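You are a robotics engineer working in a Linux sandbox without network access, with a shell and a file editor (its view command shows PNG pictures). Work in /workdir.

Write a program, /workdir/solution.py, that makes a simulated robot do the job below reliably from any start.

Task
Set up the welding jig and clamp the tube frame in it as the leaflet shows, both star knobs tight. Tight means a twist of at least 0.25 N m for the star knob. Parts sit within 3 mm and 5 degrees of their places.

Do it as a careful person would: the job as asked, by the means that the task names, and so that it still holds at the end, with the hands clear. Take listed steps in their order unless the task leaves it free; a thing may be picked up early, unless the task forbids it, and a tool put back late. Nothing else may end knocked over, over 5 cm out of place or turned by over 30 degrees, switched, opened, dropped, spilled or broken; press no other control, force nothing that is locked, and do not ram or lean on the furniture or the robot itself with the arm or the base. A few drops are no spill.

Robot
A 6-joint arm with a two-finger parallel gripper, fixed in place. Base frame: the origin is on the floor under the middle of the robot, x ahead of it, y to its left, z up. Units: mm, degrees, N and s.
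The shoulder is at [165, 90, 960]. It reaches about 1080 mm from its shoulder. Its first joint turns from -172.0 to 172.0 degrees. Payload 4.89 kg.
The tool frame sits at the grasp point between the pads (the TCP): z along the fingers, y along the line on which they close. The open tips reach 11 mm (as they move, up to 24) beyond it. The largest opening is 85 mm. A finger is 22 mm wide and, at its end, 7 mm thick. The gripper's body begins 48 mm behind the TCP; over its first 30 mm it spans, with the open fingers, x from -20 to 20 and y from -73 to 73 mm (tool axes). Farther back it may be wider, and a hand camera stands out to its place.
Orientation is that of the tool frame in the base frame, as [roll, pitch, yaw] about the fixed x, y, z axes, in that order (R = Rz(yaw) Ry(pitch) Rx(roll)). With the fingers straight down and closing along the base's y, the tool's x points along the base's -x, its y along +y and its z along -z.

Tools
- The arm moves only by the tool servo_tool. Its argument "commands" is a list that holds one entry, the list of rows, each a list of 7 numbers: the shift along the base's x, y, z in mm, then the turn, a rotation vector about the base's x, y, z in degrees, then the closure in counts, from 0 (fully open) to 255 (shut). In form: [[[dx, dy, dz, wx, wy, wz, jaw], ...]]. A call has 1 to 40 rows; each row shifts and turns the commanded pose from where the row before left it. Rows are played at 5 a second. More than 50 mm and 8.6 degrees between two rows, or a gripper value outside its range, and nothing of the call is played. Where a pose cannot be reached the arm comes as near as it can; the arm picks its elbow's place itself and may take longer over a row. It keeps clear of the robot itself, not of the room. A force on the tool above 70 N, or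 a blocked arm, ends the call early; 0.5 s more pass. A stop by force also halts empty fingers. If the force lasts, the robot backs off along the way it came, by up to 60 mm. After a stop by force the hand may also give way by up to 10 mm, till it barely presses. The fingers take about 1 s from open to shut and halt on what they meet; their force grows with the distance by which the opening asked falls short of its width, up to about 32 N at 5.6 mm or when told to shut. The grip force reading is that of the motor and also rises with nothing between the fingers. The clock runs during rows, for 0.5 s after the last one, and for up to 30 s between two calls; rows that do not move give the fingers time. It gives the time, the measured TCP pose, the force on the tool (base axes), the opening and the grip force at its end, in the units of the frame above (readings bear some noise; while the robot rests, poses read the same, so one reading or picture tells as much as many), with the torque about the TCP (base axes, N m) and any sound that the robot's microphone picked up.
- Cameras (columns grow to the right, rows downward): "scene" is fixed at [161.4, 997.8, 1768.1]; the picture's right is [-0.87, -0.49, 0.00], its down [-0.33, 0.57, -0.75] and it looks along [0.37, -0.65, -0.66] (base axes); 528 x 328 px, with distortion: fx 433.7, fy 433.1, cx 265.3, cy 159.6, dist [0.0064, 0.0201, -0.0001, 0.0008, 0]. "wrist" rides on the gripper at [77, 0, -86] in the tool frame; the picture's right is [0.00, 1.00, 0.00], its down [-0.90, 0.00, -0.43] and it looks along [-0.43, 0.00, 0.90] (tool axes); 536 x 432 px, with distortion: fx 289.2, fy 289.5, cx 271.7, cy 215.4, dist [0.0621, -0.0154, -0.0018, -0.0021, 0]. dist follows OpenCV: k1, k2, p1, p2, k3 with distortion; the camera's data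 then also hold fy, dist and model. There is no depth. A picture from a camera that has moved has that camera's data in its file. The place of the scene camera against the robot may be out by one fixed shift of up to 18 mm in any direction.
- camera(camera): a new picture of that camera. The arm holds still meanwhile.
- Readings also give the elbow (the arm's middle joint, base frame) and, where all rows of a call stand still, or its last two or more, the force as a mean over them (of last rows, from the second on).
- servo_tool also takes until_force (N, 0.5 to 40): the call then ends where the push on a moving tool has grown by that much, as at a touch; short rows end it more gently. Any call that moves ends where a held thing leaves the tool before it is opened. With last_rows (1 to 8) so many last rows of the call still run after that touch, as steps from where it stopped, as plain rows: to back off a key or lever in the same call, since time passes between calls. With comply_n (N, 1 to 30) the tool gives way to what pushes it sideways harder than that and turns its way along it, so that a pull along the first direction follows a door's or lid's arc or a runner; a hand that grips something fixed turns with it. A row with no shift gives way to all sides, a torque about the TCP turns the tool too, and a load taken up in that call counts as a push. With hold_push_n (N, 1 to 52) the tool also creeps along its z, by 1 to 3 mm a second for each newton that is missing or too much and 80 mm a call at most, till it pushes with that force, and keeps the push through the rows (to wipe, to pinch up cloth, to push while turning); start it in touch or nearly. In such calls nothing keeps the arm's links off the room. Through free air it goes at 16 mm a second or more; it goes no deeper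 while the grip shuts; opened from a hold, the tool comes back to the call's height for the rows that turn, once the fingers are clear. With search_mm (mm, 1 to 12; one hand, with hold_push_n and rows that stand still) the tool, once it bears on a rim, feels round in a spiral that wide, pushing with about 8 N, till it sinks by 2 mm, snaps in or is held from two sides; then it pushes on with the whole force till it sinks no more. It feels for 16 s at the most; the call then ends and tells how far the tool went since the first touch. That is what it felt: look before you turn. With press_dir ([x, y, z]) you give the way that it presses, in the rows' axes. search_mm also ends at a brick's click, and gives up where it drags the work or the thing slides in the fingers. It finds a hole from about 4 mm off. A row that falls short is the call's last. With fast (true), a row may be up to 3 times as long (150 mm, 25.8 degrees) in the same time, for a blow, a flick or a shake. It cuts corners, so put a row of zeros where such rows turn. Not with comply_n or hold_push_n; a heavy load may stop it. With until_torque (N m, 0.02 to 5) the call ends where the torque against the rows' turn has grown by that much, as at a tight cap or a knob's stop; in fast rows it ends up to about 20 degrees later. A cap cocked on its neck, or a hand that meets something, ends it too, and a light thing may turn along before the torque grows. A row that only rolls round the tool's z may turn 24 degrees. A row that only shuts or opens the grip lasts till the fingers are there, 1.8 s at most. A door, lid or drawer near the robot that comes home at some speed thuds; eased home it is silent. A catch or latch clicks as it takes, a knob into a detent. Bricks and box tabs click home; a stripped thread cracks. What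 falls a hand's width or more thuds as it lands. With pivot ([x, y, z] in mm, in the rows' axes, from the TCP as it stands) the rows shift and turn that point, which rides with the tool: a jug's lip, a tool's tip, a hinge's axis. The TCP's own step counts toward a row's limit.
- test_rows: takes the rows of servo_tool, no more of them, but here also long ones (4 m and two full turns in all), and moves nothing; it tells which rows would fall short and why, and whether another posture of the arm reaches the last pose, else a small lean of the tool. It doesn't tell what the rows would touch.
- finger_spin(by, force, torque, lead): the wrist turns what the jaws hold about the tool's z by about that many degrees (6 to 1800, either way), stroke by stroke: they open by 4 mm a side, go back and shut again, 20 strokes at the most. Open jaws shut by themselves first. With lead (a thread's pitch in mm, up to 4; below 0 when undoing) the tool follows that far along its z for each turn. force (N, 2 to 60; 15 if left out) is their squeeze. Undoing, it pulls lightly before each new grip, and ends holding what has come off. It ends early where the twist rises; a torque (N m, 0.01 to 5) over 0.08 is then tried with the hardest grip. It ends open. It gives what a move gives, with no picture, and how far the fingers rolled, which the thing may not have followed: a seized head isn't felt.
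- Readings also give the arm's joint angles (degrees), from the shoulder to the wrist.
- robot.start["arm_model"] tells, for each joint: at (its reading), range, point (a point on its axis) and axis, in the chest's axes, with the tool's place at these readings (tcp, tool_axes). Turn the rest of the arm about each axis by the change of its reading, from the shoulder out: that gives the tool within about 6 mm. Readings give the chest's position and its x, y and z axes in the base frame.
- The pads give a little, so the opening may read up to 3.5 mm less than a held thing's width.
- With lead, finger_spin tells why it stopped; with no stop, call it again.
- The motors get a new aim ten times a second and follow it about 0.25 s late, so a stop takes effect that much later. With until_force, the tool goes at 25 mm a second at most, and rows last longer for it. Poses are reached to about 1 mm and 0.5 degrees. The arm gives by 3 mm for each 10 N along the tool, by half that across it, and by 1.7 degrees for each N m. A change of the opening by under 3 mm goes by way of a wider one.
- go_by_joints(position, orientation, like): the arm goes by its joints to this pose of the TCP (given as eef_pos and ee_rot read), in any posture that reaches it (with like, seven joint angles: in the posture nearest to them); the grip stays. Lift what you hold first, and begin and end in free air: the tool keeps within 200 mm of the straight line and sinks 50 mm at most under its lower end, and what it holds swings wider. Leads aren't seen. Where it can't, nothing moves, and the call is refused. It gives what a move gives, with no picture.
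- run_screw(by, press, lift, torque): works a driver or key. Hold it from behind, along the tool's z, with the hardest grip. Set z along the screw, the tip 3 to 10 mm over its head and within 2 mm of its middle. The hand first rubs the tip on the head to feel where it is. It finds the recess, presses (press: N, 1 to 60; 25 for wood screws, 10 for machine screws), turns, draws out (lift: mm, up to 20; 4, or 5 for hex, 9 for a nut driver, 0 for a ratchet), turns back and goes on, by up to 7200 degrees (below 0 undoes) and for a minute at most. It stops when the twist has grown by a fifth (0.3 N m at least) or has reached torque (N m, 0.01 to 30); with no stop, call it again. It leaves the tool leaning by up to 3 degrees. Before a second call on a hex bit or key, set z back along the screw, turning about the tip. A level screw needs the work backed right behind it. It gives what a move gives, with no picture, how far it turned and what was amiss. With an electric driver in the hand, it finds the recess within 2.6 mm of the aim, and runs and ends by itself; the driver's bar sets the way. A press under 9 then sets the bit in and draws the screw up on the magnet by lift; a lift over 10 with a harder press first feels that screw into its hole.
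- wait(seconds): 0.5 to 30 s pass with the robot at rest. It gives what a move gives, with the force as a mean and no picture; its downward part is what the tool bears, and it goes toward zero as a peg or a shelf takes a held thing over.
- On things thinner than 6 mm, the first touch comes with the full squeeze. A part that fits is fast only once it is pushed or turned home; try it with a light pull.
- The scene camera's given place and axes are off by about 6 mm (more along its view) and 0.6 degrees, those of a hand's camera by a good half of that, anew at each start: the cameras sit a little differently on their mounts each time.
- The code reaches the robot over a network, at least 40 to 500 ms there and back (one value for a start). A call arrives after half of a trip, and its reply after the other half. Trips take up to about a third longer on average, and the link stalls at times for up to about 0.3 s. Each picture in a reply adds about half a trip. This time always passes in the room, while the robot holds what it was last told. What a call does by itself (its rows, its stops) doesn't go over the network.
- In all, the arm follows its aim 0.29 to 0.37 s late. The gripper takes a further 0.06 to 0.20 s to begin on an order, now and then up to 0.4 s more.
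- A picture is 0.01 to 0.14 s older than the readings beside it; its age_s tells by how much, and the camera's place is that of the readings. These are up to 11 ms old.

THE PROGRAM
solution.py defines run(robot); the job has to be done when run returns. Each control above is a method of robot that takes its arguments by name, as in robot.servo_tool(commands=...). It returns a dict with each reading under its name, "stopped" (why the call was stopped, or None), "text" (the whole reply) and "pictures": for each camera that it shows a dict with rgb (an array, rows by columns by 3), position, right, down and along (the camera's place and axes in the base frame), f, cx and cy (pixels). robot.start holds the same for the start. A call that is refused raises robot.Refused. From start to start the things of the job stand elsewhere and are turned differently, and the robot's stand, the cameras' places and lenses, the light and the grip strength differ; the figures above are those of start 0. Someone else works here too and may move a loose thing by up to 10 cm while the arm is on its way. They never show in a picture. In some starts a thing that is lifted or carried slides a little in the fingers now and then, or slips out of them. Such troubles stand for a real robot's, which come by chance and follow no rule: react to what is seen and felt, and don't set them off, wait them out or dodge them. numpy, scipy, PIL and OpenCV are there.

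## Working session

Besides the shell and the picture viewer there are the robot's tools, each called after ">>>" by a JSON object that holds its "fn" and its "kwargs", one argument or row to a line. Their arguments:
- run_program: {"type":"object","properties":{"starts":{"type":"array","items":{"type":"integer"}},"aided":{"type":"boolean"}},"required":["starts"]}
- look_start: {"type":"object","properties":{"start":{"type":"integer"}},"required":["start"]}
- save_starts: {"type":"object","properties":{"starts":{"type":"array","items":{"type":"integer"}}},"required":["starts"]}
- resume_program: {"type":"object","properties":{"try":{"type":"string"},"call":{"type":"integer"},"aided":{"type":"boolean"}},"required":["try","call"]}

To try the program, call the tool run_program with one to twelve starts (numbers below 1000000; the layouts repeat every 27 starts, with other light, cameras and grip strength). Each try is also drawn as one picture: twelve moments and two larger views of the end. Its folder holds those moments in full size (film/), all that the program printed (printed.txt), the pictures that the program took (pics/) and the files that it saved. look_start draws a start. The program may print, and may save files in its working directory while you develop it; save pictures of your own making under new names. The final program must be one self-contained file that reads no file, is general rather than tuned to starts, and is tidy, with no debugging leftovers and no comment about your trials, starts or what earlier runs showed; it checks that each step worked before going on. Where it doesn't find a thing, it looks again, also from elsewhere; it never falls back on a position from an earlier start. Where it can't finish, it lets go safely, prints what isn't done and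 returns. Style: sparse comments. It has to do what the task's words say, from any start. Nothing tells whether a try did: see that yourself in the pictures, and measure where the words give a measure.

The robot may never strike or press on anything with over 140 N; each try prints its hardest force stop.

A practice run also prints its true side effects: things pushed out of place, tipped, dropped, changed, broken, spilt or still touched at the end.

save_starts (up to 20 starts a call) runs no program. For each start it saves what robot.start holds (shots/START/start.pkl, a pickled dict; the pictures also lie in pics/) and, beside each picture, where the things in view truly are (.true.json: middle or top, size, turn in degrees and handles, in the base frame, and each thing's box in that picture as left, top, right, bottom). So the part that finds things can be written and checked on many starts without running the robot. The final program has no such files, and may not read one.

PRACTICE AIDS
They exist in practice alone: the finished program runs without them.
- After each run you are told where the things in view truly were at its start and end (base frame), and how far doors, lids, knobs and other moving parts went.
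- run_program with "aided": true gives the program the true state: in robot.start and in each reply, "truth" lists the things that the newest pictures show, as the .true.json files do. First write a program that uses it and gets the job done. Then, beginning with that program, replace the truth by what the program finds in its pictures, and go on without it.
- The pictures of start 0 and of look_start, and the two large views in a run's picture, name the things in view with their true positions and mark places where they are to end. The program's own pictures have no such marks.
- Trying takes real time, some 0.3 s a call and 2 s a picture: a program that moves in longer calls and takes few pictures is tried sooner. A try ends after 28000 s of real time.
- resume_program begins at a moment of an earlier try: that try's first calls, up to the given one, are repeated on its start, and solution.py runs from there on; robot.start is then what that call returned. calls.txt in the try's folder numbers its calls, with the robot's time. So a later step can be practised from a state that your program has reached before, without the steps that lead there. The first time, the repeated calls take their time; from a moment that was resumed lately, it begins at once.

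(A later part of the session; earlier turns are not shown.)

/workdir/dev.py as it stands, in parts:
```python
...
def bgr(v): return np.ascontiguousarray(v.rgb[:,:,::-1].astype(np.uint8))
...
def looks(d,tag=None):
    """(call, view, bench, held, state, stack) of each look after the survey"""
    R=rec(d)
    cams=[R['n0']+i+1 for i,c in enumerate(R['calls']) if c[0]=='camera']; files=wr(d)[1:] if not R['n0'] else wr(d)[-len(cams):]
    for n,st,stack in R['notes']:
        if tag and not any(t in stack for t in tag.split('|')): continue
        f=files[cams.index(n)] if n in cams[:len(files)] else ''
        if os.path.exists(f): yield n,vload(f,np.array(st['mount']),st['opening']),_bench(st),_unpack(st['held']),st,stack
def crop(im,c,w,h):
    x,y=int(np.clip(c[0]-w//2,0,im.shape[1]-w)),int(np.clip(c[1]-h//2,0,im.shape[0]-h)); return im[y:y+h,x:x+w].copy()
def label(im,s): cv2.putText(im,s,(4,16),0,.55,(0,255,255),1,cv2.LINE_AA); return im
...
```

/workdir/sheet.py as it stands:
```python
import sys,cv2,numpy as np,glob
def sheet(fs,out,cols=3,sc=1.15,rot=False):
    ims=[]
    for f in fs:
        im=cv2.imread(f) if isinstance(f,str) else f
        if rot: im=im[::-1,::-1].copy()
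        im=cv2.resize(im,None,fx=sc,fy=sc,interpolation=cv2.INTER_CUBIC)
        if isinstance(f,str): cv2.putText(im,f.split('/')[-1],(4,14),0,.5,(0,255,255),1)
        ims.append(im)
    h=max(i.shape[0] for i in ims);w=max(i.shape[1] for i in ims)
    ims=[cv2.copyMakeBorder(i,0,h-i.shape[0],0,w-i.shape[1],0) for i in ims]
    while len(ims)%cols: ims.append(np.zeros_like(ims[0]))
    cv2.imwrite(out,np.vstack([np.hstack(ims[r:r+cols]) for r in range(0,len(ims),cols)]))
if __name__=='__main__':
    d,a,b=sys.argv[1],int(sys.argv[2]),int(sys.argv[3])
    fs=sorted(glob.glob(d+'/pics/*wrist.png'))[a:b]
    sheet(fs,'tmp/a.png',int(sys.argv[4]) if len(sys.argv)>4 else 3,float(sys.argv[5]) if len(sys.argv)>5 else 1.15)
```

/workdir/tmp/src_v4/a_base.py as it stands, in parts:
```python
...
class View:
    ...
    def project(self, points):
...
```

```bash
cd /workdir && cat src/d_find.py
```

```text
def chroma(rgb):
    smooth = cv2.GaussianBlur(rgb, (0, 0), 0.7) + 4.0
    return np.log(smooth[..., [0, 2]] / smooth[..., 1:2])


def wood_tone(view, guess=(0.24, -0.33), spread=0.2):
    """The bench top's chroma in this picture."""
    tones, tone = chroma(view.rgb)[view.clear > 0][::5], np.array(guess)
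    for width in (spread, 0.08):
        near = np.abs(tones - tone).max(1) < width
        if near.sum() > 1500:
            tone = np.median(tones[near], 0)
    return tone


def stand_out(values, plain):
    """The values less those of the plain pixels round about."""
    values = (values - np.median(values[plain] if plain.any() else values)).astype(np.float32)
    plain = cv2.erode(plain.astype(np.float32), np.ones((5, 5)))
    filled = cv2.blur(values * plain, (61, 61)) / (cv2.blur(plain, (61, 61)) + 1e-3)
    around = cv2.medianBlur(np.clip(np.where(plain > 0, values, filled) * 80 + 128.5, 0, 255).astype(np.uint8), 81)
    return values - (around - 128.0) / 80


def colour_evidence(view, wood):
    """For each colour, a map that is positive where the picture has that colour."""
    red, blue = np.moveaxis(chroma(view.rgb) - wood_tone(view, wood, 0.08), 2, 0)
    grey = (0.36 * blue - 0.24 * red) / 0.18
    gleam = np.minimum((-red - blue - 0.13) / 0.06, (0.14 - np.abs(red + 0.19)) / 0.03)
    maps = {"brass": np.maximum(np.minimum((-blue - 0.25) / 0.15, (0.5 - red) / 0.15), gleam),
            "red": (red - 0.45) / 0.25,
            "steel": np.minimum.reduce([(grey - 0.3) / 0.2, (1.65 - grey) / 0.2, -gleam]),
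            "blue": (grey - 1.6) / 0.3}
    brown = (grey < 0.45) & (maps["brass"] < 0) & (maps["red"] < 0)
    shade = np.log(cv2.GaussianBlur(view.rgb[..., 1], (0, 0), 0.7) + 4.0)
    rusty = stand_out(2.0 * (red + blue) - 0.8 * shade, brown & (view.clear > 0))
    maps["rust"] = np.where(brown | ((rusty > 1.0) & (grey < 0.9) & (red < 0.45)), (rusty - 0.25) / 0.15, -1)
    maps["brown"] = np.minimum(np.where(brown, 1.0, -1.0), (red + 0.06) / 0.04)
    maps["knob"] = np.maximum.reduce([maps["red"], maps["steel"], (rusty - 0.6) / 0.3])
    return {name: values.astype(np.float32) for name, values in maps.items()}


def twisted(pose, about, twist):
    """The pose shifted by twist[:3] and turned about a point by the rotation vector twist[3:] (degrees)."""
    spin = Rotation.from_rotvec(twist[3:], degrees=True).as_matrix()
    return Pose(about + spin @ (pose.p - about) + twist[:3], spin @ pose.R)


def align(thing, views, freedoms, measure, reaches, stiffness=0.05, contour=Thing.outline, swell=False):
    """Moves the thing along these twists till its outline lies on the edges that measure() finds.

    With swell, the edges may all lie a little outside or inside the outline, as those of colour patches do.
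    """
    freedoms, total = np.array(freedoms, float), np.zeros(len(freedoms) + 1)
    springs = np.r_[np.full(len(freedoms), stiffness), 4.0]
    for reach in reaches:
        slopes, offsets, weights = [], [], []
        for view in views:
            points, pixels, normals = contour(thing, view)
            offset, weight = measure(view, points, pixels, normals, reach)
            moves = freedoms[:, None, :3] + np.cross(np.radians(freedoms[:, None, 3:]), points - thing.centre)
            slopes.append(np.sum((view.project(points + 0.1 * moves) - pixels) * normals, 2).T * 10)
            offsets.append(offset)
            weights.append(weight)
        slopes, offsets, weights = np.vstack(slopes), np.concatenate(offsets), np.concatenate(weights)
        slopes, step = np.c_[slopes, np.full(len(slopes), float(swell))], np.zeros(len(total))
        for scale in (reach, reach / 2, reach / 4, reach / 4):
            trust = weights / (1 + ((offsets - slopes @ step) / scale) ** 2)
            step = np.linalg.solve(slopes.T * trust @ slopes + np.diag(springs), slopes.T * trust @ offsets - springs * total)
        total[:-1] += step[:-1]
        thing.pose = twisted(thing.pose, thing.centre, step[:-1] @ freedoms)


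def sharp_edges(view, points, pixels, normals, reach):
    offset, strength = view.edges(pixels, normals, reach)
    return offset, np.clip(strength / (0.1 * view.sample(view.rgb, pixels).mean(1) + 2) - 0.3, 0, 1)


def edge_scores(view, thing, twists, contour):
    """For each twist of the thing, how much of its contour then lies on edges of the picture (0 to 1)."""
    points, _, normals = contour(thing, view)
    spins = Rotation.from_rotvec(twists[:, 3:], degrees=True).as_matrix()
    pixels = view.project((points - thing.centre) @ spins.transpose(0, 2, 1) + (thing.centre + twists[:, None, :3]))
    across = sum(view.sample(slope, pixels) * normals[:, i, None] for i, slope in enumerate(view.slopes))
    seen = view.sees(pixels)
    return np.sum(np.tanh(np.linalg.norm(across, axis=2)) * seen, 1) / (seen.sum(1) + 10)


def resting_freedoms(thing):
    """The ways in which a thing that rests on a level surface can move and look different."""
    round_from_above = not thing.kind.period and abs(thing.pose.R[2, 2]) > 0.98
    return np.eye(6)[[0, 1] if round_from_above else [0, 1, 5]]


class Finder:
    """Explains the coloured patches in a set of pictures by known shapes."""

    def __init__(self, bench, views, known=()):
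        self.bench, self.views = bench, views
        self.maps = {view: bench.evidence(view) for view in views}
        self.known = bench.solids + bench.studs
        for thing in known:
            self.explain(thing)

    def explain(self, thing):
        """Blanks the evidence that a known thing accounts for. Other parts may lie on a long one."""
        self.known.append(thing)
        others = {"brass", "red", "steel"} - {thing.kind.colour} if thing.kind.long else ()
        for view in self.showing(thing):
            maps, covered = self.maps[view], cv2.dilate(view.draw(thing.blocks()), np.ones((5, 5))) > 0
            for colour, values in maps.items():
                if colour not in others:
                    values[covered] = 0
            maps["knob"][covered] = np.maximum(maps["red"][covered], 0)

    def showing(self, thing):
        return [view for view in self.views if view.frames(thing.pose(thing.kind.cloud[::23])).any()]

    def visible(self, view, points):
        """Which of the points no known thing hides."""
        eye, middle = view.pose.p, points.mean(0)
        aside = np.linalg.norm(np.cross([thing.centre - eye for thing in self.known], unit(middle - eye)), axis=1)
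        spread, hidden = np.linalg.norm(points - middle, axis=1).max(), np.zeros(len(points), bool)
        for thing, far in zip(self.known, aside):
            if far < thing.kind.radius + spread:
                hidden |= thing.hides(eye, points)
        return ~hidden

    def edges(self, view, points, pixels, normals, reach):
        offset, strength = view.edges(pixels, normals, reach)
        weight = np.clip(strength / (0.03 * view.sample(view.rgb, pixels).mean(1) + 1.5) - 0.5, 0, 1)
        return offset, weight * self.visible(view, points)

    def crispness(self, thing):
        """The share of the thing's visible contours that lies on edges of the pictures."""
        hits = count = 0.0
        for view in self.showing(thing):
            points, pixels, normals = thing.contours(view)
            offset, weight = self.edges(view, points, pixels, normals, 3.0)
            hits += weight @ np.exp(-0.5 * (offset / 1.2) ** 2)
            count += np.sum(self.visible(view, points) & view.sees(pixels - 4 * normals) & view.sees(pixels + 4 * normals))
        return hits / (count + 10)

    def transitions(self, colour):
        def measure(view, points, pixels, normals, reach):
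            steps = np.arange(-reach - 2.0, reach + 2.01, 0.5)
            values = view.sample(self.maps[view][colour], pixels[:, None] + normals[:, None] * steps[None, :, None])
            drop = -ndimage.gaussian_filter1d(values, 2.0, axis=1, order=1)
            best = 4 + np.argmax((drop * np.exp(-0.3 * (steps / reach) ** 2))[:, 4:-4], 1)
            rows = np.arange(len(pixels))
            inner, outer = values[rows, best - 4], values[rows, best + 4]
            window = np.maximum(drop[rows[:, None], best[:, None] + np.arange(-3, 4)], 1e-6) ** 2
            offset = steps[best] + 0.5 * (window @ np.arange(-3, 4)) / window.sum(1)
            return offset, np.clip(np.minimum(inner, -outer) * 2, 0, 1) * self.visible(view, points)
        return measure

    def judge(self, thing):
        """How well the outline fits (0 to 1), how much of it the best view shows, and the area it explains."""
        good = counted = shown = gain = 0.0
        for view in self.showing(thing):
            values = self.maps[view][thing.kind.colour]
            points, pixels, normals = thing.outline(view)
            size = np.sort(thing.kind.high - thing.kind.low)[1] * view.focal[0] / np.linalg.norm(thing.centre - view.pose.p)
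            margin = np.clip(size / 9, 2.0, 4.0)
            inner, outer = view.sample(values, pixels - 0.9 * margin * normals), view.sample(values, pixels + 1.2 * margin * normals)
            known = (np.abs(inner) > 0.01) & (np.abs(outer) > 0.01) & self.visible(view, points)
            crisp = sharp_edges(view, points, pixels, normals, 2.0)[1] > 0.2 if thing.kind is BARREL else True
            good += np.sum(known & (inner > 0) & (outer < 0) & crisp)
            counted += known.sum()
            shown = max(shown, known.mean())
            core = thing.pose(thing.kind.core)
            gain += np.mean(view.sample(values, view.project(core)) * self.visible(view, core)) * view.draw(thing.blocks()).sum()
        return good / max(counted, 1) * (0.7 if thing.kind is KNOB and not self.cap_agrees(thing) else 1), shown, gain

    def cap_agrees(self, knob):
        """Whether the knob's red cap shows just where this pose has it facing a camera."""
        votes = 0.0
        for view in self.showing(knob):
            facing = unit(view.pose.p - knob.centre) @ knob.pose.R[:, 2]
            end = knob.pose([[0, 0, KNOB.height * (facing > 0)]])
            votes += facing * view.sample(self.maps[view]["red"], view.project(end))[0] * (abs(facing) > 0.35)
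        return votes >= 0

    def guess(self, view, pixel, kind, rest, floor, sunk):
        """The pose of this kind, in this rest on this level, that best covers the patch round the pixel."""
        points = kind.core @ rest.T
        lift = floor - sunk - (kind.corners @ rest[2]).min()
        span = kind.high - kind.low
        long_side = np.argmax(span) if kind.period else 2
        along = np.linspace(-0.45, 0.45, int(span[long_side] / 7) + 2)
        spine = (kind.middle + np.outer(along, span * np.eye(3)[long_side])) @ rest.T
        period = kind.period if rest[2, 2] > 0.98 else 360.0 if kind.period or rest[2, 2] > -0.98 else 0.0
        yaws = np.arange(0, max(period, 1), 4.0 if span.max() > 100 else 15.0)
        spins = Rotation.from_rotvec(np.outer(yaws, UP), degrees=True).as_matrix()
        hits = view.on_level(np.tile(pixel, (len(spine), 1)), lift + spine[:, 2])
        origins = hits[None] - np.einsum("yij,sj->ysi", spins, spine)
        above = points[:, 2] + lift >= floor
        clouds = (origins[:, :, None] + np.einsum("yij,pj->ypi", spins, points)[:, None]).reshape(-1, len(points), 3)
        cover = lambda v, which: v.sample(self.maps[v][kind.colour], v.project(clouds[which])) * above
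        leaders = np.argsort(-cover(view, slice(None)).sum(1))[:120]
        votes = np.hstack([cover(v, leaders) for v in self.views if v is view or v.frames(clouds[leaders[0]]).any()])
        best = np.argmax(votes.sum(1))
        yaw, place = np.unravel_index(leaders[best], origins.shape[:2])
        return Thing(kind, Pose(origins[yaw, place], spins[yaw] @ rest), votes[best].sum() / (np.abs(votes[best]).sum() + 1))

    def fit(self, thing, reaches=(10, 6, 4, 2.5)):
        """Fits the thing to the colour patches; returns how much it is worth as an explanation of them."""
        views = self.showing(thing)
        if views:
            freedoms = np.eye(6) if thing.askew and len(views) > 1 else resting_freedoms(thing)
            align(thing, views, freedoms, self.transitions(thing.kind.colour), reaches, swell=True)
        thing.quality, shown, gain = self.judge(thing)
        sound = thing.quality > 0.6 and shown > 0.4 and thing.bottom > self.bench.table - 3
        return gain * thing.quality ** 2 if sound else 0.0

    def snap(self, thing, reaches=(4, 3, 2)):
        """A copy of the thing that is fitted to the edges; its quality tells how well."""
        trial, views = Thing(thing.kind, thing.pose, askew=thing.askew), self.showing(thing)
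        if views:
            freedoms = np.eye(6) if thing.askew and len(views) > 1 else resting_freedoms(thing)
            align(trial, views, freedoms, self.edges, reaches, 0.2, Thing.contours)
            trial.quality = self.crispness(trial)
        return trial

    def seek(self, thing):
        """The resting pose near this one in which the thing's contours best follow the edges."""
        twists = np.pad(box(*[np.arange(-7.5, 8, 1.5)] * 2, (0,)), ((0, 0), (0, 3)))
        lying = abs(thing.pose.R[2, 2]) < 0.9 and thing.kind.height < 30
        yaws = (0,) if thing.kind.long else range(0, 360, 20) if lying else range(0, 60, 15) if thing.kind is KNOB else (0,)
        options = []
        for yaw in yaws:
            turned = Thing(thing.kind, twisted(thing.pose, thing.centre, yaw * np.eye(6)[5]))
            scores = sum((edge_scores(view, turned, twists, Thing.contours) for view in self.showing(thing)), np.zeros(len(twists)))
            options.append((scores.max(), turned.pose.moved(twists[np.argmax(scores), :3])))
        return self.snap(Thing(thing.kind, max(options, key=lambda option: option[0])[1]))

    def guesses(self, view, pixel, kind, thorough):
        """Poses in which this kind may be resting at the pixel."""
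        floors = self.bench.floors(view, pixel, [thing for thing in self.known if thorough and thing.kind.colour and thing.kind.long])
        rests = kind.rests if thorough else kind.rests[:2 if kind in (STOP, LOCATOR) else 1]
        ways = list(itertools.product(rests, floors, [0.0]))
        if kind in (STOP, LOCATOR):
            ways += [(kind.rests[0], floor, SHANK) for floor in self.bench.floors(view, pixel)[1:]]
        for rest, floor, sunk in ways:
            thing = self.guess(view, pixel, kind, rest, floor, sunk)
            if thing.quality > 0.15 and self.bench.bears(thing, floor):
                if kind.period == 360 or abs(rest[2, 2]) < 0.5 and kind in ONE_WAY_UP:
                    yield Thing(kind, twisted(thing.pose, thing.centre, 180.0 * np.eye(6)[5]))
                yield thing

    def identify(self, view, pixel, radius, kinds, lost):
        """The thing that best explains the patch of this radius (mm) round the pixel, or None."""
        guesses = []
        for kind in kinds:
            sides = np.sort(kind.high - kind.low)
            if 0.22 * sides[0] < radius < 1.2 * sides[1] and view.sample(self.maps[view][kind.colour], [pixel])[0] > 0:
                guesses += self.guesses(view, pixel, kind, kind in lost)
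        fits = [Thing(guess.kind, guess.pose) for guess in guesses]
        worths = [self.fit(thing) * (1.0 if thing.upright or thing.kind.long else 0.85) for thing in fits]
        best = fits[np.argmax(worths)] if max(worths, default=0) > 0 else None
        if best and best.quality > 0.9 and best.bottom < self.bench.table + 2 and best.kind is not BARREL:
            return best
        options = [self.seek(guess) for guess in guesses if guess.kind in lost]
        options += [self.snap(thing) for thing in fits if thing.kind in lost or thing is best]
        for thing in sorted((thing for thing in fits if thing.kind in lost), key=lambda thing: -self.judge(thing)[2])[:4]:
            trial = Thing(thing.kind, thing.pose, askew=True)
            self.fit(trial, (14, 10, 10, 6, 4, 2.5))
            options.append(self.snap(trial, (6, 6, 4, 3, 2)))
        for thing in sorted((thing for thing in options if thing.kind in lost), key=lambda thing: -thing.quality)[:3]:
            options.append(self.snap(Thing(thing.kind, thing.pose, askew=True), (6, 6, 4, 3, 2)))
        ranked = [(self.merit(thing), thing) for thing in options if thing.quality > 0.45]
        merit, thing = max(ranked, key=lambda option: option[0], default=(0, None))
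        return thing if merit > 0 else best if best and best.quality > 0.85 else None

    def merit(self, thing):
        """How much a thing that was fitted to the edges is worth as an explanation of the pictures."""
        agreement, shown, gain = self.judge(thing)
        sound = agreement > 0.3 and (shown > 0.25 or thing.quality > 0.66) and thing.bottom > self.bench.table - 3
        if sound and (thing.askew or thing.kind.long or not thing.upright):
            gap = min(other.gap(thing.cloud()) for other in self.known)
            sound = gap > -6 and (gap < 6 or thing.bottom < self.bench.table + 3)
        return np.sqrt(max(gain, 0) * agreement) * (thing.quality - 0.06 * thing.askew) ** 3 * sound

    def patches(self, colours):
        """(radius in mm, view, pixel, colour) of the middles of all patches, the well seen ones first."""
        found = []
        for view, colour in itertools.product(self.views, colours):
            mask = cv2.morphologyEx((self.maps[view][colour] > 0).astype(np.uint8), cv2.MORPH_CLOSE, np.ones((3, 3)))
            depth = cv2.distanceTransform(np.pad(mask, 1), cv2.DIST_L2, 5)[1:-1, 1:-1]
            peaks = np.argwhere((depth == ndimage.maximum_filter(depth, 15)) & (depth > 2.4))
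            taken = []
            for row, column in peaks:
                if all(np.hypot(row - r, column - c) > 12 for r, c in taken):
                    taken.append((row, column))
                    pixel = np.array([column, row], float)
                    distance = np.linalg.norm(view.on_level([pixel], self.bench.table + 15)[0] - view.pose.p)
                    found.append((depth[row, column] * distance / view.focal[0], distance, view, pixel, colour))
        return sorted(found, key=lambda patch: -patch[0] / patch[1])

    def ring_score(self, view, centres):
        """How clearly each centre is a dark bore in a lighter brown ring."""
        shade = np.log(view.rgb.mean(2) + 4.0)
        around = view.project(centres[:, None] + ring(9.0, 0, 12))
        inside = view.sample(shade, view.project(centres[:, None] + ring(3.5, 0, 6))).mean(1)
        brown = np.mean(view.sample(self.maps[view]["brown"], around) > 0, 1) > 0.7
        seen = np.all(view.sees(around), 1)
        return np.where(brown & seen, view.sample(shade, around).min(1) - inside, 0)

    def standing_barrels(self, patches):
        """Barrels on end differ little from the wood, so they are known by their bore."""
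        barrels = []
        for _, _, view, pixel, colour in patches:
            for floor in self.bench.floors(view, pixel) if colour == "rust" else ():
                centres = view.on_level([pixel], floor + 22) + box(*[np.arange(-12, 12.1, 1.5)] * 2, (0,))
                score = self.ring_score(view, centres)
                barrel = Thing(BARREL, Pose(centres[np.argmax(score)] - 22 * UP), 1.0)
                if score.max() > 0.3 and self.bench.bears(barrel, floor):
                    top = barrel.pose(22 * UP) + box(*[np.arange(-3, 3.1, 1.5)] * 2, (0,))
                    scores = {v: self.ring_score(v, top).max() for v in self.showing(barrel)}
                    if max(scores.values(), default=0) > 0.6:
                        views = [v for v in scores if scores[v] > 0.3]
                        align(barrel, views, resting_freedoms(barrel), sharp_edges, (3, 2), contour=Thing.rims)
                        barrels.append(barrel)
                        self.explain(barrel)
        return barrels

    def confirm(self, thing, least):
        """Refits a thing that was seen before; False if the pictures show that it is no longer there."""
        if thing.kind is BARREL and thing.upright:
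            top = thing.pose(22 * UP) + box(*[np.arange(-4, 4.1, 1.0)] * 2, (0,))
            views = [v for v in self.views if self.visible(v, thing.pose(ring(14, 22))).all()
                     and np.all(v.sample(self.maps[v]["brown"], v.project(thing.pose(ring(14, 22)))) != 0)]
            good = [v for v in views if self.ring_score(v, top).max() > 0.25]
            if good:
                thing.pose = Pose(top[np.argmax(self.ring_score(good[-1], top))] - 22 * UP)
                align(thing, good, resting_freedoms(thing), sharp_edges, (3, 2), contour=Thing.rims)
            return bool(good) or not views
        trial = Thing(thing.kind, thing.pose, askew=thing.askew)
        if self.judge(trial)[1] < 0.5:
            return True
        fitted = self.fit(trial, (5, 3, 2)) > 0
        if trial.quality < 0.9:
            snapped = self.snap(thing)
            if snapped.quality > least - 0.12 and self.judge(snapped)[2] > 0:
                thing.pose = snapped.pose if snapped.quality > 0.5 else thing.pose
                return True
        if fitted and self.judge(trial)[1] > 0.8:
            thing.pose = trial.pose
        return trial.quality > least

    def find(self, kinds, lost=()):
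        """Things of these kinds that the pictures show. Lost ones may have come to rest in any way."""
        patches, lost = self.patches({kind.colour for kind in kinds} - {"knob"}), list(lost)
        things = self.standing_barrels(patches) if BARREL in kinds else []
        for radius, _, view, pixel, colour in sorted(patches, key=lambda patch: patch[4] == "rust"):
            if view.sample(self.maps[view][colour], [pixel])[0] > 0 and (BARREL in lost or colour != "rust"):
                thing = self.identify(view, pixel, radius, [k for k in kinds if k.colour == colour or k is KNOB], lost)
                if thing:
                    things.append(thing)
                    self.explain(thing)
                    if thing.kind in lost and thing.quality > 0.7:
                        lost.remove(thing.kind)
        return things
```

```bash
cd /workdir && cat dev.py devtail.py summ.py t30.py par.sh; ls runs/016_start23 | head -20
```

```text
import glob,pickle,json,cv2,numpy as np,time
for _f in sorted(glob.glob('/workdir/src/[a-y]_*.py')): exec(compile(open(_f).read(),_f,'exec'))
from sheet import sheet
import os
RD=lambda d: f'data/{d}' if os.path.exists(f'data/{d}') else f'runs/{d}'
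def tool_of(r): return Pose(np.array(r['eef_pos'],float),Rotation.from_euler('xyz',r['ee_rot'],degrees=True).as_matrix())
def pload(f):
    c=json.load(open(f.replace('.png','.json'))); c['rgb']=cv2.imread(f)[:,:,::-1].copy(); return c
def vload(f,mount=np.zeros(6),opening=85): return View(pload(f),mount,opening)
def wr(d): return sorted(glob.glob(f'{RD(d)}/pics/*wrist.png'),key=lambda f:int(f.split('/')[-1].split('_')[0]))
def bgr(v): return np.ascontiguousarray(v.rgb[:,:,::-1].astype(np.uint8))
def cont(im,m,c=(0,255,0)): cv2.drawContours(im,cv2.findContours(m.astype(np.uint8),cv2.RETR_LIST,cv2.CHAIN_APPROX_NONE)[0],-1,c,1); return im
def load_survey(d):
    L=pickle.load(open(f'{RD(d)}/log.pkl','rb'))
    return Pose(L['jig'][0],turn(UP,L['jig'][1])),[vload(f,L['mount']) for f in wr(d)[-18:]],L
SURV=[d.split('/')[-1] for d in sorted(glob.glob('data/010_*'))]
TN={'stop pin':'stop pin','long tube':'long frame tube','short tube':'short frame tube','locating pin':'locating pin','hinge barrel':'hinge barrel','bridge clamp':'bridge clamp','washer':'thick washer','star knob':'star knob'}
def overlay(v,things,c=(0,255,0)):
    im=cv2.resize(bgr(v),None,fx=2,fy=2,interpolation=cv2.INTER_CUBIC)
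    for t in things:
        if v.frames(t.cloud()).any():
            for p in t.outline(v,3)[1]:
                q=(p*2+.5).round().astype(int)
                if 0<=q[0]<im.shape[1]-1 and 0<=q[1]<im.shape[0]-1: im[q[1]:q[1]+2,q[0]:q[0]+2]=c
    return im
_t=open('/workdir/devtail.py').read()
exec(_t[_t.index('def _unpack'):_t.index('_REC = None')])
def rec(d): return pickle.load(open(f'{RD(d)}/rec.pkl','rb'))
def looks(d,tag=None):
    """(call, view, bench, held, state, stack) of each look after the survey"""
    R=rec(d)
    cams=[R['n0']+i+1 for i,c in enumerate(R['calls']) if c[0]=='camera']; files=wr(d)[1:] if not R['n0'] else wr(d)[-len(cams):]
    for n,st,stack in R['notes']:
        if tag and not any(t in stack for t in tag.split('|')): continue
        f=files[cams.index(n)] if n in cams[:len(files)] else ''
        if os.path.exists(f): yield n,vload(f,np.array(st['mount']),st['opening']),_bench(st),_unpack(st['held']),st,stack
def crop(im,c,w,h):
    x,y=int(np.clip(c[0]-w//2,0,im.shape[1]-w)),int(np.clip(c[1]-h//2,0,im.shape[0]-h)); return im[y:y+h,x:x+w].copy()
def label(im,s): cv2.putText(im,s,(4,16),0,.55,(0,255,255),1,cv2.LINE_AA); return im
def at(d,n):
    for x in looks(d):
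        if x[0]==n: return x
def evid(B,v,c):
    m=B.evidence(v)[c]; return cv2.cvtColor(((m+1)*127).astype(np.uint8),cv2.COLOR_GRAY2BGR)
def half(im): return cv2.resize(im,None,fx=.5,fy=.5,interpolation=cv2.INTER_AREA)
def truth(d):
    k=int(d.split('start')[1])%27; T={}
    for f in glob.glob(f'shots/{k}/pics/*.true.json')+glob.glob(f'shots/{k+27}/pics/*.true.json'):
        for t in json.load(open(f))['things']: T[(t['name'],round(t['centre'][0]/8),round(t['centre'][1]/8))]=t
    return list(T.values())
def terr(t,T):
    c=[np.linalg.norm((t.centre-x['centre'])[:2]) for x in T if x['name']==TN[t.kind.name]]
    return min(c) if c else -1
def survey_views(d):
    R=rec(d); st=R['states'][min(R['states'])]; n=min(R['states'])
    k=sum(c[0]=='camera' for c in R['calls'][:n]); return [vload(f,np.array(st['mount'])) for f in wr(d)[1:k+1]],_bench(st)

import re
def events(d):
    """each observe call of a run: dict(n, what, views (lazy), bench (lazy), target, result)"""
    R=rec(d); cams=[R['n0']+i+1 for i,c in enumerate(R['calls']) if c[0]=='camera']; files=dict(zip(cams,wr(d)[1:]))
    notes={n:(st,stack) for n,st,stack in R['notes']}
    out=[];pend=[];ctx=None
    for l in open(RD(d)+'/log.txt'):
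        n,_,r=l.strip().partition(' ')
        if not n.isdigit(): continue
        n=int(n)
        if r.startswith(('> study','> inspect','> search')): ctx=r[2:]; pend=[]
        elif r=='cam': pend.append(n)
        elif r.startswith('< observe') and pend and pend[-1] in notes:
            what=ctx.split()[0]; m=re.match(r'\w+ ([a-z ]+)@\[([^\]]*)\]',ctx)
            out.append(dict(d=d,n=n,what=what,cams=[(k,files[k],notes[k][0]) for k in pend if k in notes],target=m and (m[1],np.array(eval(m[2]))),result=r[10:]))
            pend=[]
            if what=='study': ctx='search'
    return out
def setup(e):
    V=[vload(f,np.array(st['mount']),st['opening']) for _,f,st in e['cams']]; B=_bench(e['cams'][-1][2]); focus=None
    if e['target']:
        c=[t for t in B.loose if t.kind.name==e['target'][0] and np.linalg.norm(t.centre-e['target'][1])<1]
        if c: focus=c[0]
        if c and e['what']=='study': B.loose.remove(focus)
    return V,B,focus
def event(d,n): return next(e for e in events(d) if e['n']==n)
show,bench_of,unpack=_show,_bench,_unpack


import pickle as _pk, time as _time, traceback as _tb, base64 as _b64
class Recorder:
    def __init__(s, robot, n0=0):
        s.r, s.start, s.Refused, s.n, s.calls, s.n0 = robot, robot.start, robot.Refused, n0, [], n0
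        s.f = open('log.txt', 'w', buffering=1); s.states = {}; s.notes = []
    def __getattr__(s, name):
        def call(**k):
            r = getattr(s.r, name)(**k); s.n += 1
            s.calls.append((name, k, {a: b for a, b in r.items() if a != 'pictures'}))
            if name == 'camera': s.say('cam')
            else:
                rows = np.array(k['commands'][0]) if 'commands' in k else np.zeros((0, 7))
                o = ' '.join(f'{a}={b}' for a, b in k.items() if a != 'commands')
                s.say(f"{name[:5]} n{len(rows)} d{rows[:, :3].sum(0).round(1).tolist()} j{rows[-1, 6] if len(rows) else 0:.0f} {o} -> t{r['time']:.0f} {r['eef_pos']} {r['ee_rot']} F{r['force']} M{r['moment']} o{r['opening']} {r['stopped'] or ''}"
                      + (' ' + repr(r['text'][:700]) if name == 'finger_spin' or 'search_mm' in k or 'sound' in r['text'] else ''))
            return r
        return call
    def say(s, *a): print(s.n, *a, file=s.f)
def _pack(t): return t and (t.kind.name, t.pose.p, t.pose.R, t.askew)
def _state(job):
    a, b = job.arm, job.bench
    return dict(mount=a.mount, bias=a.bias, jaw=a.jaw, aim=(a.aim.p, a.aim.R), pose=(a.pose.p, a.pose.R), opening=a.opening, jig=(b.jig.p, b.jig.R), wood=b.wood, rack=_pack(b.rack), leaflet=_pack(b.leaflet),
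                loose=[_pack(t) for t in b.loose], mounted=[_pack(t) for t in b.mounted], held=_pack(job.held))
def _unpack(t): return t and Thing({k.name: k for k in KINDS + (RACK, LEAFLET)}[t[0]], Pose(np.array(t[1]), np.array(t[2])), askew=len(t) > 3 and t[3])
def _bench(st):
    b = Bench(Pose(*map(np.array, st['jig'])), np.array(st['wood'])); b.rack, b.leaflet = _unpack(st['rack']), _unpack(st['leaflet'])
    if b.rack: b.solids.append(b.rack)
    b.loose, b.mounted = [_unpack(t) for t in st['loose']], [_unpack(t) for t in st['mounted']]
    return b
def _show(x):
    if isinstance(x, Thing): return f'{x.kind.name}@{x.centre.round(1).tolist()}' + ('' if x.upright else f'ax{x.pose.R[:, 2].round(2).tolist()}') + '~' * x.askew + (f'q{x.quality:.2f}' if x.quality else '')
    if isinstance(x, Pose): return str(x.p.round(1).tolist())
    if isinstance(x, Kind): return x.name
    if isinstance(x, Plan): return f'plan(c{x.cost:.1f} t{np.degrees(np.arccos(min(-x.pick.R[2, 2], 1))):.0f},{np.degrees(np.arccos(min(-x.put.R[2, 2], 1))):.0f} w{x.grip.width:.0f}{"X" * int(x.grip.across[2] > .9)} o{x.open_to_pick:.0f},{x.open_to_leave:.0f})'
    if isinstance(x, View): return 'view'
    if isinstance(x, np.ndarray): return str(x.round(2).tolist())
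    if isinstance(x, float): return f'{x:.2f}'
    if isinstance(x, (list, tuple)): return '[' + ', '.join(map(_show, x)) + ']'
    return str(x)[:60]
_REC = None; _JOB = None
def _trace(owner, name):
    f = getattr(owner, name) if owner else globals()[name]
    def g(*a, **k):
        global _JOB
        if owner in (Job, Handler): _JOB = a[0]
        if name in ('mount', 'recover', 'faults'): _REC.states[_REC.n] = _state(a[0]); _dump()
        if name == 'look' and _JOB: _REC.notes.append((_REC.n + 1, _state(_JOB), [x.name for x in _tb.extract_stack() if x.name != 'g'][-4:]))
        if owner in (Job, Handler): _REC.say('>', name, *map(_show, a[1:]))
        try: r = f(*a, **k)
        except Trouble as e: _REC.say('!', name, e); raise
        if r is not None and name != 'look': _REC.say('<', name, _show(r))
        return r
    setattr(owner, name, g) if owner else globals().__setitem__(name, g)
for _c in (Job, Handler):
    for _n in list(vars(_c)):
        if callable(getattr(_c, _n)) and _n not in ('__init__', 'travel', 'overview', 'put', 'holding', 'check_hold', 'over', 'open_places', 'long_parts', 'pictures', 'withdraw'): _trace(_c, _n)
_trace(None, 'seat_on_jig')
_INJECT = {}
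_travel = Handler.travel
def _drop_travel(self, goal):
    if self.held and self.holding() and _tb.extract_stack()[-3].name == 'g' and _tb.extract_stack()[-2].name == 'insert':
        key = int(abs(sum(_REC.start.get('scene_at') or _REC.r.start['pictures']['scene']['position'])) * 10 + .5)
        rng = _REC.__dict__.setdefault('rng', np.random.default_rng(key + _INJECT.get('seed', 0)))
        todo = _INJECT.get(key, {}).get(self.held.kind.name, [])
        far = todo.pop(0) if todo else 0
        if far:
            way = self.planner.way(goal, self.held); poses = self.arm.route(way[:-1], 20); k = len(self.arm.route(way[:1], 20))
            n = int(np.clip(k + rng.random() * far / 20 if far > 0 else len(poses) + (.25 + .75 * rng.random()) * far / 20, min(k, len(poses) - 1), len(poses) - 1))
            _REC.say('INJECT', self.held.kind.name)
            if n > 30: self.arm.play(poses[:n - 10]); poses, n = poses[n - 10:], 10
            rows = [np.r_[b.p - a.p, turn_between(a.R, b.R), 255 if i < n - 1 else np.clip((85.2 - self.width - 12) / .337, 0, 255)].tolist() for i, (a, b) in enumerate(zip([self.arm.aim] + poses, poses[:n + 2]))]
            self.arm.note(_REC.servo_tool(commands=[rows[:40]])); self.arm.aim = self.arm.pose; self.arm.fingers(self.width + 12); self.arm.fingers(0)
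            raise Trouble('injected drop')
    _travel(self, goal)
Handler.travel = _drop_travel
_trace(Arm, 'look'); _trace(Bench, 'observe'); _trace(None, 'jig_offset'); _trace(None, 'seat_in_fingers')
def _dump(): _pk.dump(dict(calls=_REC.calls, states=_REC.states, notes=_REC.notes, n0=_REC.n0, start={a: b for a, b in _REC.start.items() if a != 'pictures'}), open('rec.pkl', 'wb'))
_RESUME = None
_run = run
def run(robot):
    global _REC, explore
    _REC = Recorder(robot, _RESUME['n'] if _RESUME else 0)
    if _RESUME:
        _REC.start = dict(_RESUME['start'])
        def explore(arm):
            st = _RESUME['state']
            arm.mount, arm.bias, arm.jaw, arm.opening = np.array(st['mount']), np.array(st['bias']), st['jaw'], st['opening']
            arm.aim, arm.pose = Pose(*map(np.array, st['aim'])), Pose(*map(np.array, st['pose']))
            return _bench(st)
        init = Job.__init__
        def init2(self, arm, bench):
            init(self, arm, bench); self.held = _unpack(_RESUME['state']['held']); self.width = 20
            for t in bench.mounted: self.goals[t] = min(PLACES[t.kind], key=lambda p: np.linalg.norm(bench.jig(p.p) - t.pose.p))
            if self.held: self.recover()
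        Job.__init__ = init2
    try: _run(_REC)
    except Exception: print(_tb.format_exc()[-300:]); _REC.say(_tb.format_exc())
    finally: _dump(); print('calls', _REC.n, 'cpu', round(_time.process_time()))
import sys,glob,re
for d in sorted(glob.glob(f'runs/{sys.argv[1]}_start*'),key=lambda s:int(s.split('start')[1])):
    if len(sys.argv)>2 and d.split('start')[1] not in sys.argv[2:]: continue
    out=[];last='';kind='';ins=False
    for l in open(d+'/log.txt'):
        n,_,r=l.strip().partition(' ')
        sh=lambda s:re.sub(r'(\d)\.\d(?=[],])',r'\1',s).replace(', ',',')
        if r.startswith('> mount'): kind=r[8:].split(' [')[0]
        if r.startswith('> insert'): ins=True
        if r.startswith('> set_down'): ins=False
        if r.startswith('! '):
            m=r.split(' ',2)[2][:60].replace('the ','').replace('arm stopped on its way: stopped in ','')
            if (n,m)!=last: out.append(f'{n}!{m}'); last=(n,m)
        elif r.startswith('< observe') and r!='< observe []': out.append(f'{n}+'+sh(r[11:-1])[:110]) if int(n)>60 or r.count('@')<15 else out.append(f'found {r.count("@")}')
        elif r.startswith(('> shift','> drag','> reject','> unscrew')): out.append(f'{n}'+r[2:].split('@')[0])
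        elif r.startswith('> nudge') and 'tube' not in r: out.append(f'{n}'+r[2:].split('@')[0])
        elif r.startswith('> nudge'): out.append('n')
        elif r.startswith(('INJECT','SETUP')): out.append(n+r)
        elif r.startswith('< feel_in'): out[-1]+=f'>{float(r[10:]):.0f}'
        elif r.startswith('< lower') and abs(float(r[8:])-(7.6 if kind=='star knob' and ins else 0))>2.0: out.append(f'{n}{kind[:3] if ins else "low"}{float(r[8:]):.0f}')
        elif r.startswith('< faults'): out.append('END'+r[9:])
        elif 'Error' in r: out.append(l.strip()[:100])
    print(d.split('/')[1],' '.join(out[:70]),'\n')
# replay observes: t30.py RUN[:n,n..] ... ; env W=study|search|inspect
from dev import *
import sys
sh=lambda s:re.sub(r'(\d\d)\.\d(?=[],])',r'\1',s).replace(', ',',')
ims=[]
for a in sys.argv[1:]:
    d,_,ns=a.partition(':'); d=d if '_' in d else '014_start'+d
    for e in events(d):
        if ns and str(e['n']) not in ns.split(',') or not ns and e['what'] not in os.environ.get('W','study'): continue
        V,B,f=setup(e); t=time.time(); old=list(B.loose)
        new=B.observe(V,focus=f if e['what']=='inspect' else None); gone=[x for x in old if x not in B.loose]
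        if os.environ.get('Q') and not new and not gone and e['result']=='[]': continue
        print(d[9:],e['n'],e['what'][:3],len(V),f'{time.time()-t:.0f}s',sh(show(new)),'GONE '+sh(show(gone)) if gone else '','| was',sh(e['result'])[:90] if not os.environ.get('NW') else '',flush=True)
        for x in new[:1] if ns else ():
            for v in V[-3:]:
                w=300 if not x.kind.long else 600
                ims.append(label(cv2.resize(crop(overlay(v,[x]),2*v.project(x.centre),w,w),(280,280),interpolation=cv2.INTER_AREA),f"{d[9:]}:{e['n']}"))
if ims: sheet(ims,os.environ.get('O','tmp/a.png'),6,1)
#!/bin/bash
# par.sh "args1" "args2" : two t30 replays in parallel, pictures stacked in tmp/a.png
export OMP_NUM_THREADS=1 OPENBLAS_NUM_THREADS=1
rm -f tmp/a.png tmp/p1.png tmp/p2.png
O=tmp/p1.png timeout ${T:-560} python -u t30.py $1 > tmp/o1.txt 2>&1 &
O=tmp/p2.png timeout ${T:-560} python -u t30.py $2 > tmp/o2.txt 2>&1
wait; cat tmp/o1.txt tmp/o2.txt
python -c "
import cv2,numpy as np,os
a=[cv2.imread(f) for f in ('tmp/p1.png','tmp/p2.png') if os.path.exists(f)]
if a: cv2.imwrite('tmp/a.png',np.vstack(a))"
calls.txt
film
film.png
log.txt
pics
printed.txt
rec.pkl
solution.py
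```

```bash
cd /workdir && awk '$1>=652 && $1<=706' runs/016_start23/log.txt | cut -c1-260 | head -110
```

```text
652 cam
652 < jig_offset [-0.31, -0.06, 0.0]
652 < seat_on_jig 0.82
652 < measure True
652 > errors star knob@[750.5, 0.3, 831.6]
652 < errors [0.00, 0.00]
652 > mount star knob [0.0, -50.0, 47.0]
652 > choose star knob [750.5, -99.7, 819.9]
652 > free [star knob@[776.9, 33.7, 785.9]ax[-0.0, 0.0, -1.0]q0.62] [750.5, -99.7, 819.9]
652 > drag star knob@[776.9, 33.7, 785.9]ax[-0.0, 0.0, -1.0]q0.62
653 servo n14 d[24.6, 58.6, -53.3] j253  -> t1631 [774.5, 58.8, 894.4] [179.7, 15.0, 92.5] F[0.2, -0.4, 0.9] M[0.01, 0.03, 0.0] o0.0 
654 servo n21 d[1.1, -21.2, -80.2] j253 until_force=4 -> t1636 [776.3, 40.1, 823.3] [179.7, 15.0, 92.5] F[0.4, -0.4, 0.8] M[0.02, -0.02, 0.02] o0.0 stopped in row 21: the force on the tool changed by as much as was asked; the commanded pose now lies on the row
655 servo n10 d[7.8, -29.0, 0.0] j253 hold_push_n=6 -> t1638 [781.3, 28.1, 825.8] [-179.3, 12.6, 92.9] F[-9.9, 38.7, 0.1] M[0.82, 0.19, -0.17] o0.0 
656 servo n2 d[0.0, 0.0, 0.0] j253  -> t1640 [781.3, 28.1, 825.8] [-179.3, 12.6, 92.9] F[-8.9, 38.2, -0.7] M[0.83, 0.19, -0.18] o0.0 
657 servo n4 d[0.0, 6.6, 29.3] j253  -> t1641 [785.8, 18.8, 857.3] [-180.0, 15.0, 92.8] F[0.6, 0.7, 0.6] M[0.02, -0.01, 0.03] o0.0 
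658 wait n0 d[0.0, 0.0, 0.0] j0 seconds=1.0 -> t1643 [785.8, 18.9, 857.2] [-180.0, 15.0, 92.8] F[-0.5, -0.2, -0.4] M[0.0, 0.0, 0.01] o0.0 
659 servo n2 d[-4.5, 15.8, -2.1] j253  -> t1644 [780.8, 35.0, 853.9] [-179.2, 12.5, 92.9] F[-0.4, 0.1, -0.5] M[-0.02, -0.03, -0.01] o0.0 
660 servo n2 d[0.1, 9.8, 43.9] j253  -> t1645 [780.2, 44.4, 897.7] [-179.2, 12.5, 93.0] F[0.4, 0.3, 0.2] M[-0.01, -0.02, 0.0] o0.0 
660 > study star knob@[776.9, 33.7, 785.9]ax[-0.0, 0.0, -1.0]q0.62
661 servo n23 d[-15.7, -43.4, -6.2] j1  -> t1652 [765.0, -0.1, 891.4] [-180.0, 16.6, -108.8] F[-0.2, -0.1, -0.7] M[-0.01, 0.02, 0.01] o85.2 
662 cam
663 servo n20 d[-1.5, 65.1, 0.2] j1  -> t1657 [763.5, 65.0, 891.2] [-179.9, 16.7, 111.4] F[0.7, 0.1, -0.2] M[0.0, -0.03, 0.0] o85.2 
664 cam
665 servo n12 d[42.5, -31.0, 1.2] j1  -> t1660 [806.3, 34.0, 892.3] [180.0, -7.7, -178.8] F[-1.3, 0.6, -0.2] M[0.0, 0.01, 0.01] o85.2 
666 cam
666 < observe [star knob@[780.4, 24.5, 785.9]ax[0.0, 0.0, -1.0]q0.61]
666 > free [star knob@[780.4, 24.5, 785.9]ax[0.0, 0.0, -1.0]q0.61] [750.5, -99.7, 819.9]
666 > drag star knob@[780.4, 24.5, 785.9]ax[0.0, 0.0, -1.0]q0.61
667 servo n14 d[-27.5, 15.8, 1.8] j253  -> t1695 [779.7, 49.6, 894.7] [-180.0, 14.9, 92.0] F[0.7, -1.4, 0.5] M[0.02, -0.01, -0.01] o0.1 
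668 servo n21 d[0.2, -21.3, -80.3] j253 until_force=4 -> t1700 [778.7, 30.3, 823.6] [-179.9, 14.8, 92.1] F[0.3, 1.0, 0.1] M[-0.01, -0.02, -0.02] o0.1 stopped in row 21: the force on the tool changed by as much as was asked; the commanded pose now lies on the r
669 servo n11 d[7.8, 29.0, 0.0] j253 hold_push_n=6 -> t1703 [785.7, 57.8, 818.5] [-179.9, 14.9, 92.1] F[-0.6, 0.0, 1.5] M[-0.05, 0.05, 0.01] o0.1 
670 servo n2 d[0.0, 0.0, 0.0] j253  -> t1704 [785.7, 57.8, 818.5] [-179.9, 14.9, 92.1] F[-0.8, -0.9, 1.8] M[-0.03, 0.06, 0.0] o0.1 
671 servo n3 d[-0.2, 7.7, 29.0] j253  -> t1705 [785.8, 65.7, 846.8] [-179.9, 14.9, 92.1] F[-0.3, -0.8, 0.7] M[-0.03, -0.01, 0.0] o0.1 
672 servo n2 d[-0.3, 11.6, 43.5] j253  -> t1706 [785.9, 77.6, 890.4] [-179.9, 14.9, 92.1] F[-0.2, 0.4, 0.8] M[0.01, 0.06, 0.0] o0.1 
672 > study star knob@[780.4, 24.5, 785.9]ax[0.0, 0.0, -1.0]q0.61
673 servo n23 d[-17.3, -85.4, 1.3] j1  -> t1713 [768.9, -8.7, 892.7] [179.8, 16.7, -109.0] F[-0.3, 0.1, 0.1] M[0.0, 0.01, 0.03] o84.4 
674 cam
675 servo n20 d[-1.4, 64.8, -0.4] j1  -> t1718 [765.9, 56.4, 892.8] [179.9, 16.4, 111.0] F[0.3, -0.6, -0.4] M[-0.02, 0.02, 0.0] o84.4 
676 cam
677 servo n12 d[43.0, -31.5, 0.4] j1  -> t1721 [809.7, 25.1, 892.7] [179.9, -7.6, -179.4] F[0.5, 0.5, -0.3] M[0.01, 0.02, -0.01] o84.4 
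678 cam
678 < observe [star knob@[785.0, 33.1, 785.2]ax[0.05, -0.04, -1.0]~q0.67]
678 > free [star knob@[785.0, 33.1, 785.2]ax[0.05, -0.04, -1.0]~q0.67] [750.5, -99.7, 819.9]
678 > drag star knob@[785.0, 33.1, 785.2]ax[0.05, -0.04, -1.0]~q0.67
679 servo n3 d[-25.6, 8.0, 5.0] j253  -> t1754 [785.0, 32.5, 898.6] [-179.9, 0.0, -177.4] F[0.6, -0.7, -0.1] M[-0.01, -0.02, -0.03] o0.0 
680 servo n21 d[-0.5, 0.3, -83.5] j253 until_force=4 -> t1758 [784.1, 32.6, 822.0] [-179.9, 0.0, -177.4] F[0.9, 0.9, 0.7] M[0.01, 0.01, -0.02] o0.0 stopped in row 21: the force on the tool changed by as much as was asked; the commanded pose now lies on the row
681 servo n10 d[-29.0, -7.8, 0.0] j253 hold_push_n=6 -> t1761 [778.8, 31.2, 822.3] [-179.7, -0.6, -174.2] F[5.1, 0.7, -1.3] M[0.03, 0.11, 0.16] o0.0 stopped in row 10: the force on the tool passed its limit at 79 N (the readings are from after the stop); the c
682 servo n2 d[0.0, 0.0, 0.0] j253  -> t1762 [780.0, 31.9, 823.6] [-179.7, -0.3, -174.6] F[-0.3, -0.2, -0.9] M[0.0, 0.0, 0.03] o0.0 
683 servo n3 d[0.3, 0.2, 30.0] j253  -> t1764 [779.8, 31.7, 853.3] [-179.7, -0.2, -174.6] F[0.2, -0.5, 0.1] M[0.0, -0.01, 0.02] o0.0 
684 servo n2 d[0.3, 0.3, 45.0] j253  -> t1765 [779.9, 30.8, 897.9] [-179.7, -0.2, -174.6] F[0.0, 0.3, 0.1] M[-0.03, 0.01, 0.02] o0.0 
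684 > study star knob@[785.0, 33.1, 785.2]ax[0.05, -0.04, -1.0]~q0.67
685 servo n11 d[-6.8, -30.8, -6.0] j1  -> t1769 [773.1, 1.1, 891.7] [179.9, 16.6, -108.6] F[0.1, -0.3, 0.6] M[0.01, 0.01, -0.01] o85.3 
686 cam
687 servo n20 d[-1.5, 64.2, 0.1] j1  -> t1774 [771.3, 66.4, 891.6] [179.9, 16.8, 111.3] F[-0.2, 0.3, -0.3] M[0.0, 0.01, -0.02] o85.3 
688 cam
689 servo n12 d[42.7, -32.0, 1.0] j1  -> t1777 [814.4, 34.1, 893.3] [-179.8, -7.7, -178.8] F[0.8, 0.2, 0.1] M[-0.01, -0.02, 0.02] o85.3 
690 cam
690 < observe [star knob@[779.3, 31.7, 785.4]ax[0.07, -0.12, -0.99]~q0.66]
690 > free [star knob@[779.3, 31.7, 785.4]ax[0.07, -0.12, -0.99]~q0.66] [750.5, -99.7, 819.9]
690 > drag star knob@[779.3, 31.7, 785.4]ax[0.07, -0.12, -0.99]~q0.66
691 servo n14 d[-37.0, 23.3, 2.2] j253  -> t1812 [776.4, 56.8, 895.4] [179.9, 15.0, 92.5] F[-0.7, 0.2, -0.4] M[-0.02, 0.0, -0.04] o0.0 
692 servo n21 d[1.4, -21.2, -80.3] j253 until_force=4 -> t1817 [778.7, 37.3, 823.4] [179.9, 15.0, 92.5] F[0.6, -0.3, 1.0] M[-0.01, -0.01, 0.0] o0.0 stopped in row 21: the force on the tool changed by as much as was asked; the commanded pose now lies on the row
693 servo n11 d[-7.8, -29.0, 0.0] j253 hold_push_n=6 -> t1820 [776.2, 28.0, 824.5] [178.8, 12.3, 93.4] F[19.7, 45.4, -4.2] M[1.03, -0.36, 0.31] o0.0 
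694 servo n2 d[0.0, 0.0, 0.0] j253  -> t1821 [776.1, 28.0, 824.5] [178.7, 12.3, 93.4] F[18.5, 46.6, -5.1] M[1.01, -0.38, 0.31] o0.0 
695 servo n4 d[-1.0, 6.3, 29.3] j253  -> t1822 [772.5, 23.6, 840.6] [179.4, 13.7, 92.5] F[17.8, 22.8, -28.0] M[0.49, -0.49, -0.13] o0.0 
696 wait n0 d[0.0, 0.0, 0.0] j0 seconds=1.0 -> t1824 [772.9, 23.9, 842.6] [179.3, 13.6, 92.4] F[17.8, 23.0, -24.0] M[0.5, -0.46, -0.07] o0.0 
697 servo n2 d[2.3, 10.4, 11.2] j253  -> t1825 [771.6, 25.8, 864.2] [179.4, 13.7, 93.4] F[-0.9, 0.7, 1.1] M[0.01, -0.01, -0.02] o0.0 
698 wait n0 d[0.0, 0.0, 0.0] j0 seconds=1.0 -> t1827 [771.7, 26.2, 864.3] [179.5, 13.6, 93.4] F[0.6, -0.5, 0.3] M[-0.04, -0.02, 0.02] o0.0 
698 ! drag the arm stopped on its way: fell short
698 ! free the arm stopped on its way: fell short
698 ! choose the arm stopped on its way: fell short
698 ! mount the arm stopped on its way: fell short
698 > recover
698 > search star knob
698 > mount star knob [0.0, -50.0, 47.0]
698 > choose star knob [750.5, -99.7, 819.9]
698 > free [star knob@[779.3, 31.7, 785.4]ax[0.07, -0.12, -0.99]~q0.66] [750.5, -99.7, 819.9]
698 > drag star knob@[779.3, 31.7, 785.4]ax[0.07, -0.12, -0.99]~q0.66
699 servo n3 d[5.5, 31.0, 30.9] j253  -> t1858 [777.7, 56.9, 896.2] [179.9, 15.1, 92.4] F[0.4, -0.4, -0.5] M[-0.02, -0.01, -0.01] o0.0 
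700 servo n21 d[0.7, -21.3, -80.7] j253 until_force=4 -> t1863 [778.4, 38.5, 821.9] [179.9, 15.1, 92.4] F[0.9, 0.4, 0.4] M[0.01, -0.03, 0.01] o0.0 stopped in row 21: the force on the tool changed by as much as was asked; the commanded pose now lies on the row'
701 servo n11 d[-7.8, -29.0, 0.0] j253 hold_push_n=6 -> t1866 [775.9, 27.9, 823.8] [178.8, 12.6, 93.3] F[18.0, 43.8, -4.6] M[0.94, -0.41, 0.29] o0.0 
702 servo n2 d[0.0, 0.0, 0.0] j253  -> t1867 [775.9, 27.9, 823.8] [178.8, 12.6, 93.3] F[17.7, 42.9, -4.6] M[0.98, -0.39, 0.28] o0.0 
703 servo n4 d[-1.0, 6.5, 29.3] j253  -> t1869 [772.1, 24.4, 842.0] [179.4, 13.8, 92.4] F[16.3, 19.8, -25.2] M[0.42, -0.45, -0.01] o0.0 
704 wait n0 d[0.0, 0.0, 0.0] j0 seconds=1.0 -> t1870 [772.3, 24.6, 846.9] [179.3, 14.0, 92.3] F[13.2, 18.4, -16.4] M[0.38, -0.39, -0.06] o0.0 
705 servo n2 d[2.6, 9.8, 6.2] j253  -> t1871 [772.5, 27.3, 859.8] [179.5, 13.7, 93.5] F[0.2, 0.1, 0.3] M[0.02, 0.0, 0.05] o0.0 
706 wait n0 d[0.0, 0.0, 0.0] j0 seconds=1.0 -> t1873 [772.5, 27.1, 859.9] [179.6, 13.7, 93.5] F[0.6, 0.5, 0.0] M[0.01, 0.0, -0.02] o0.0 
706 ! drag the arm stopped on its way: fell short
706 ! free the arm stopped on its way: fell short
706 ! choose the arm stopped on its way: fell short
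706 ! mount the arm stopped on its way: fell short
706 > recover
706 > mount star knob [0.0, -50.0, 47.0]
706 > choose star knob [750.5, -99.7, 819.9]
706 > free [star knob@[779.3, 31.7, 785.4]ax[0.07, -0.12, -0.99]~q0.66] [750.5, -99.7, 819.9]
706 > drag star knob@[779.3, 31.7, 785.4]ax[0.07, -0.12, -0.99]~q0.66
```

```bash
cd /workdir && export OMP_NUM_THREADS=1; rm -f tmp/a.png; cat > t38.py <<'E'
# crops of looks: t38.py RUN x y z size n n n ...
from dev import *
import sys
d=sys.argv[1]; c=np.array(list(map(float,sys.argv[2:5]))); w=int(sys.argv[5]); ns=list(map(int,sys.argv[6:]))
ims=[]
for n,v,B,h,st,stack in looks(d):
    if n in ns:
        im=cv2.resize(bgr(v),None,fx=2,fy=2,interpolation=cv2.INTER_CUBIC)
        ims.append(label(cv2.resize(crop(im,2*v.project(c),w,w),(400,400),interpolation=cv2.INTER_CUBIC),f'{d[4:]}:{n}'))
sheet(ims,os.environ.get('O','tmp/a.png'),min(len(ims),4),1)
E
python t38.py 016_start23 778 33 785 260 625 627 629 662 664 666 674 678
```

```text
(no output)
```

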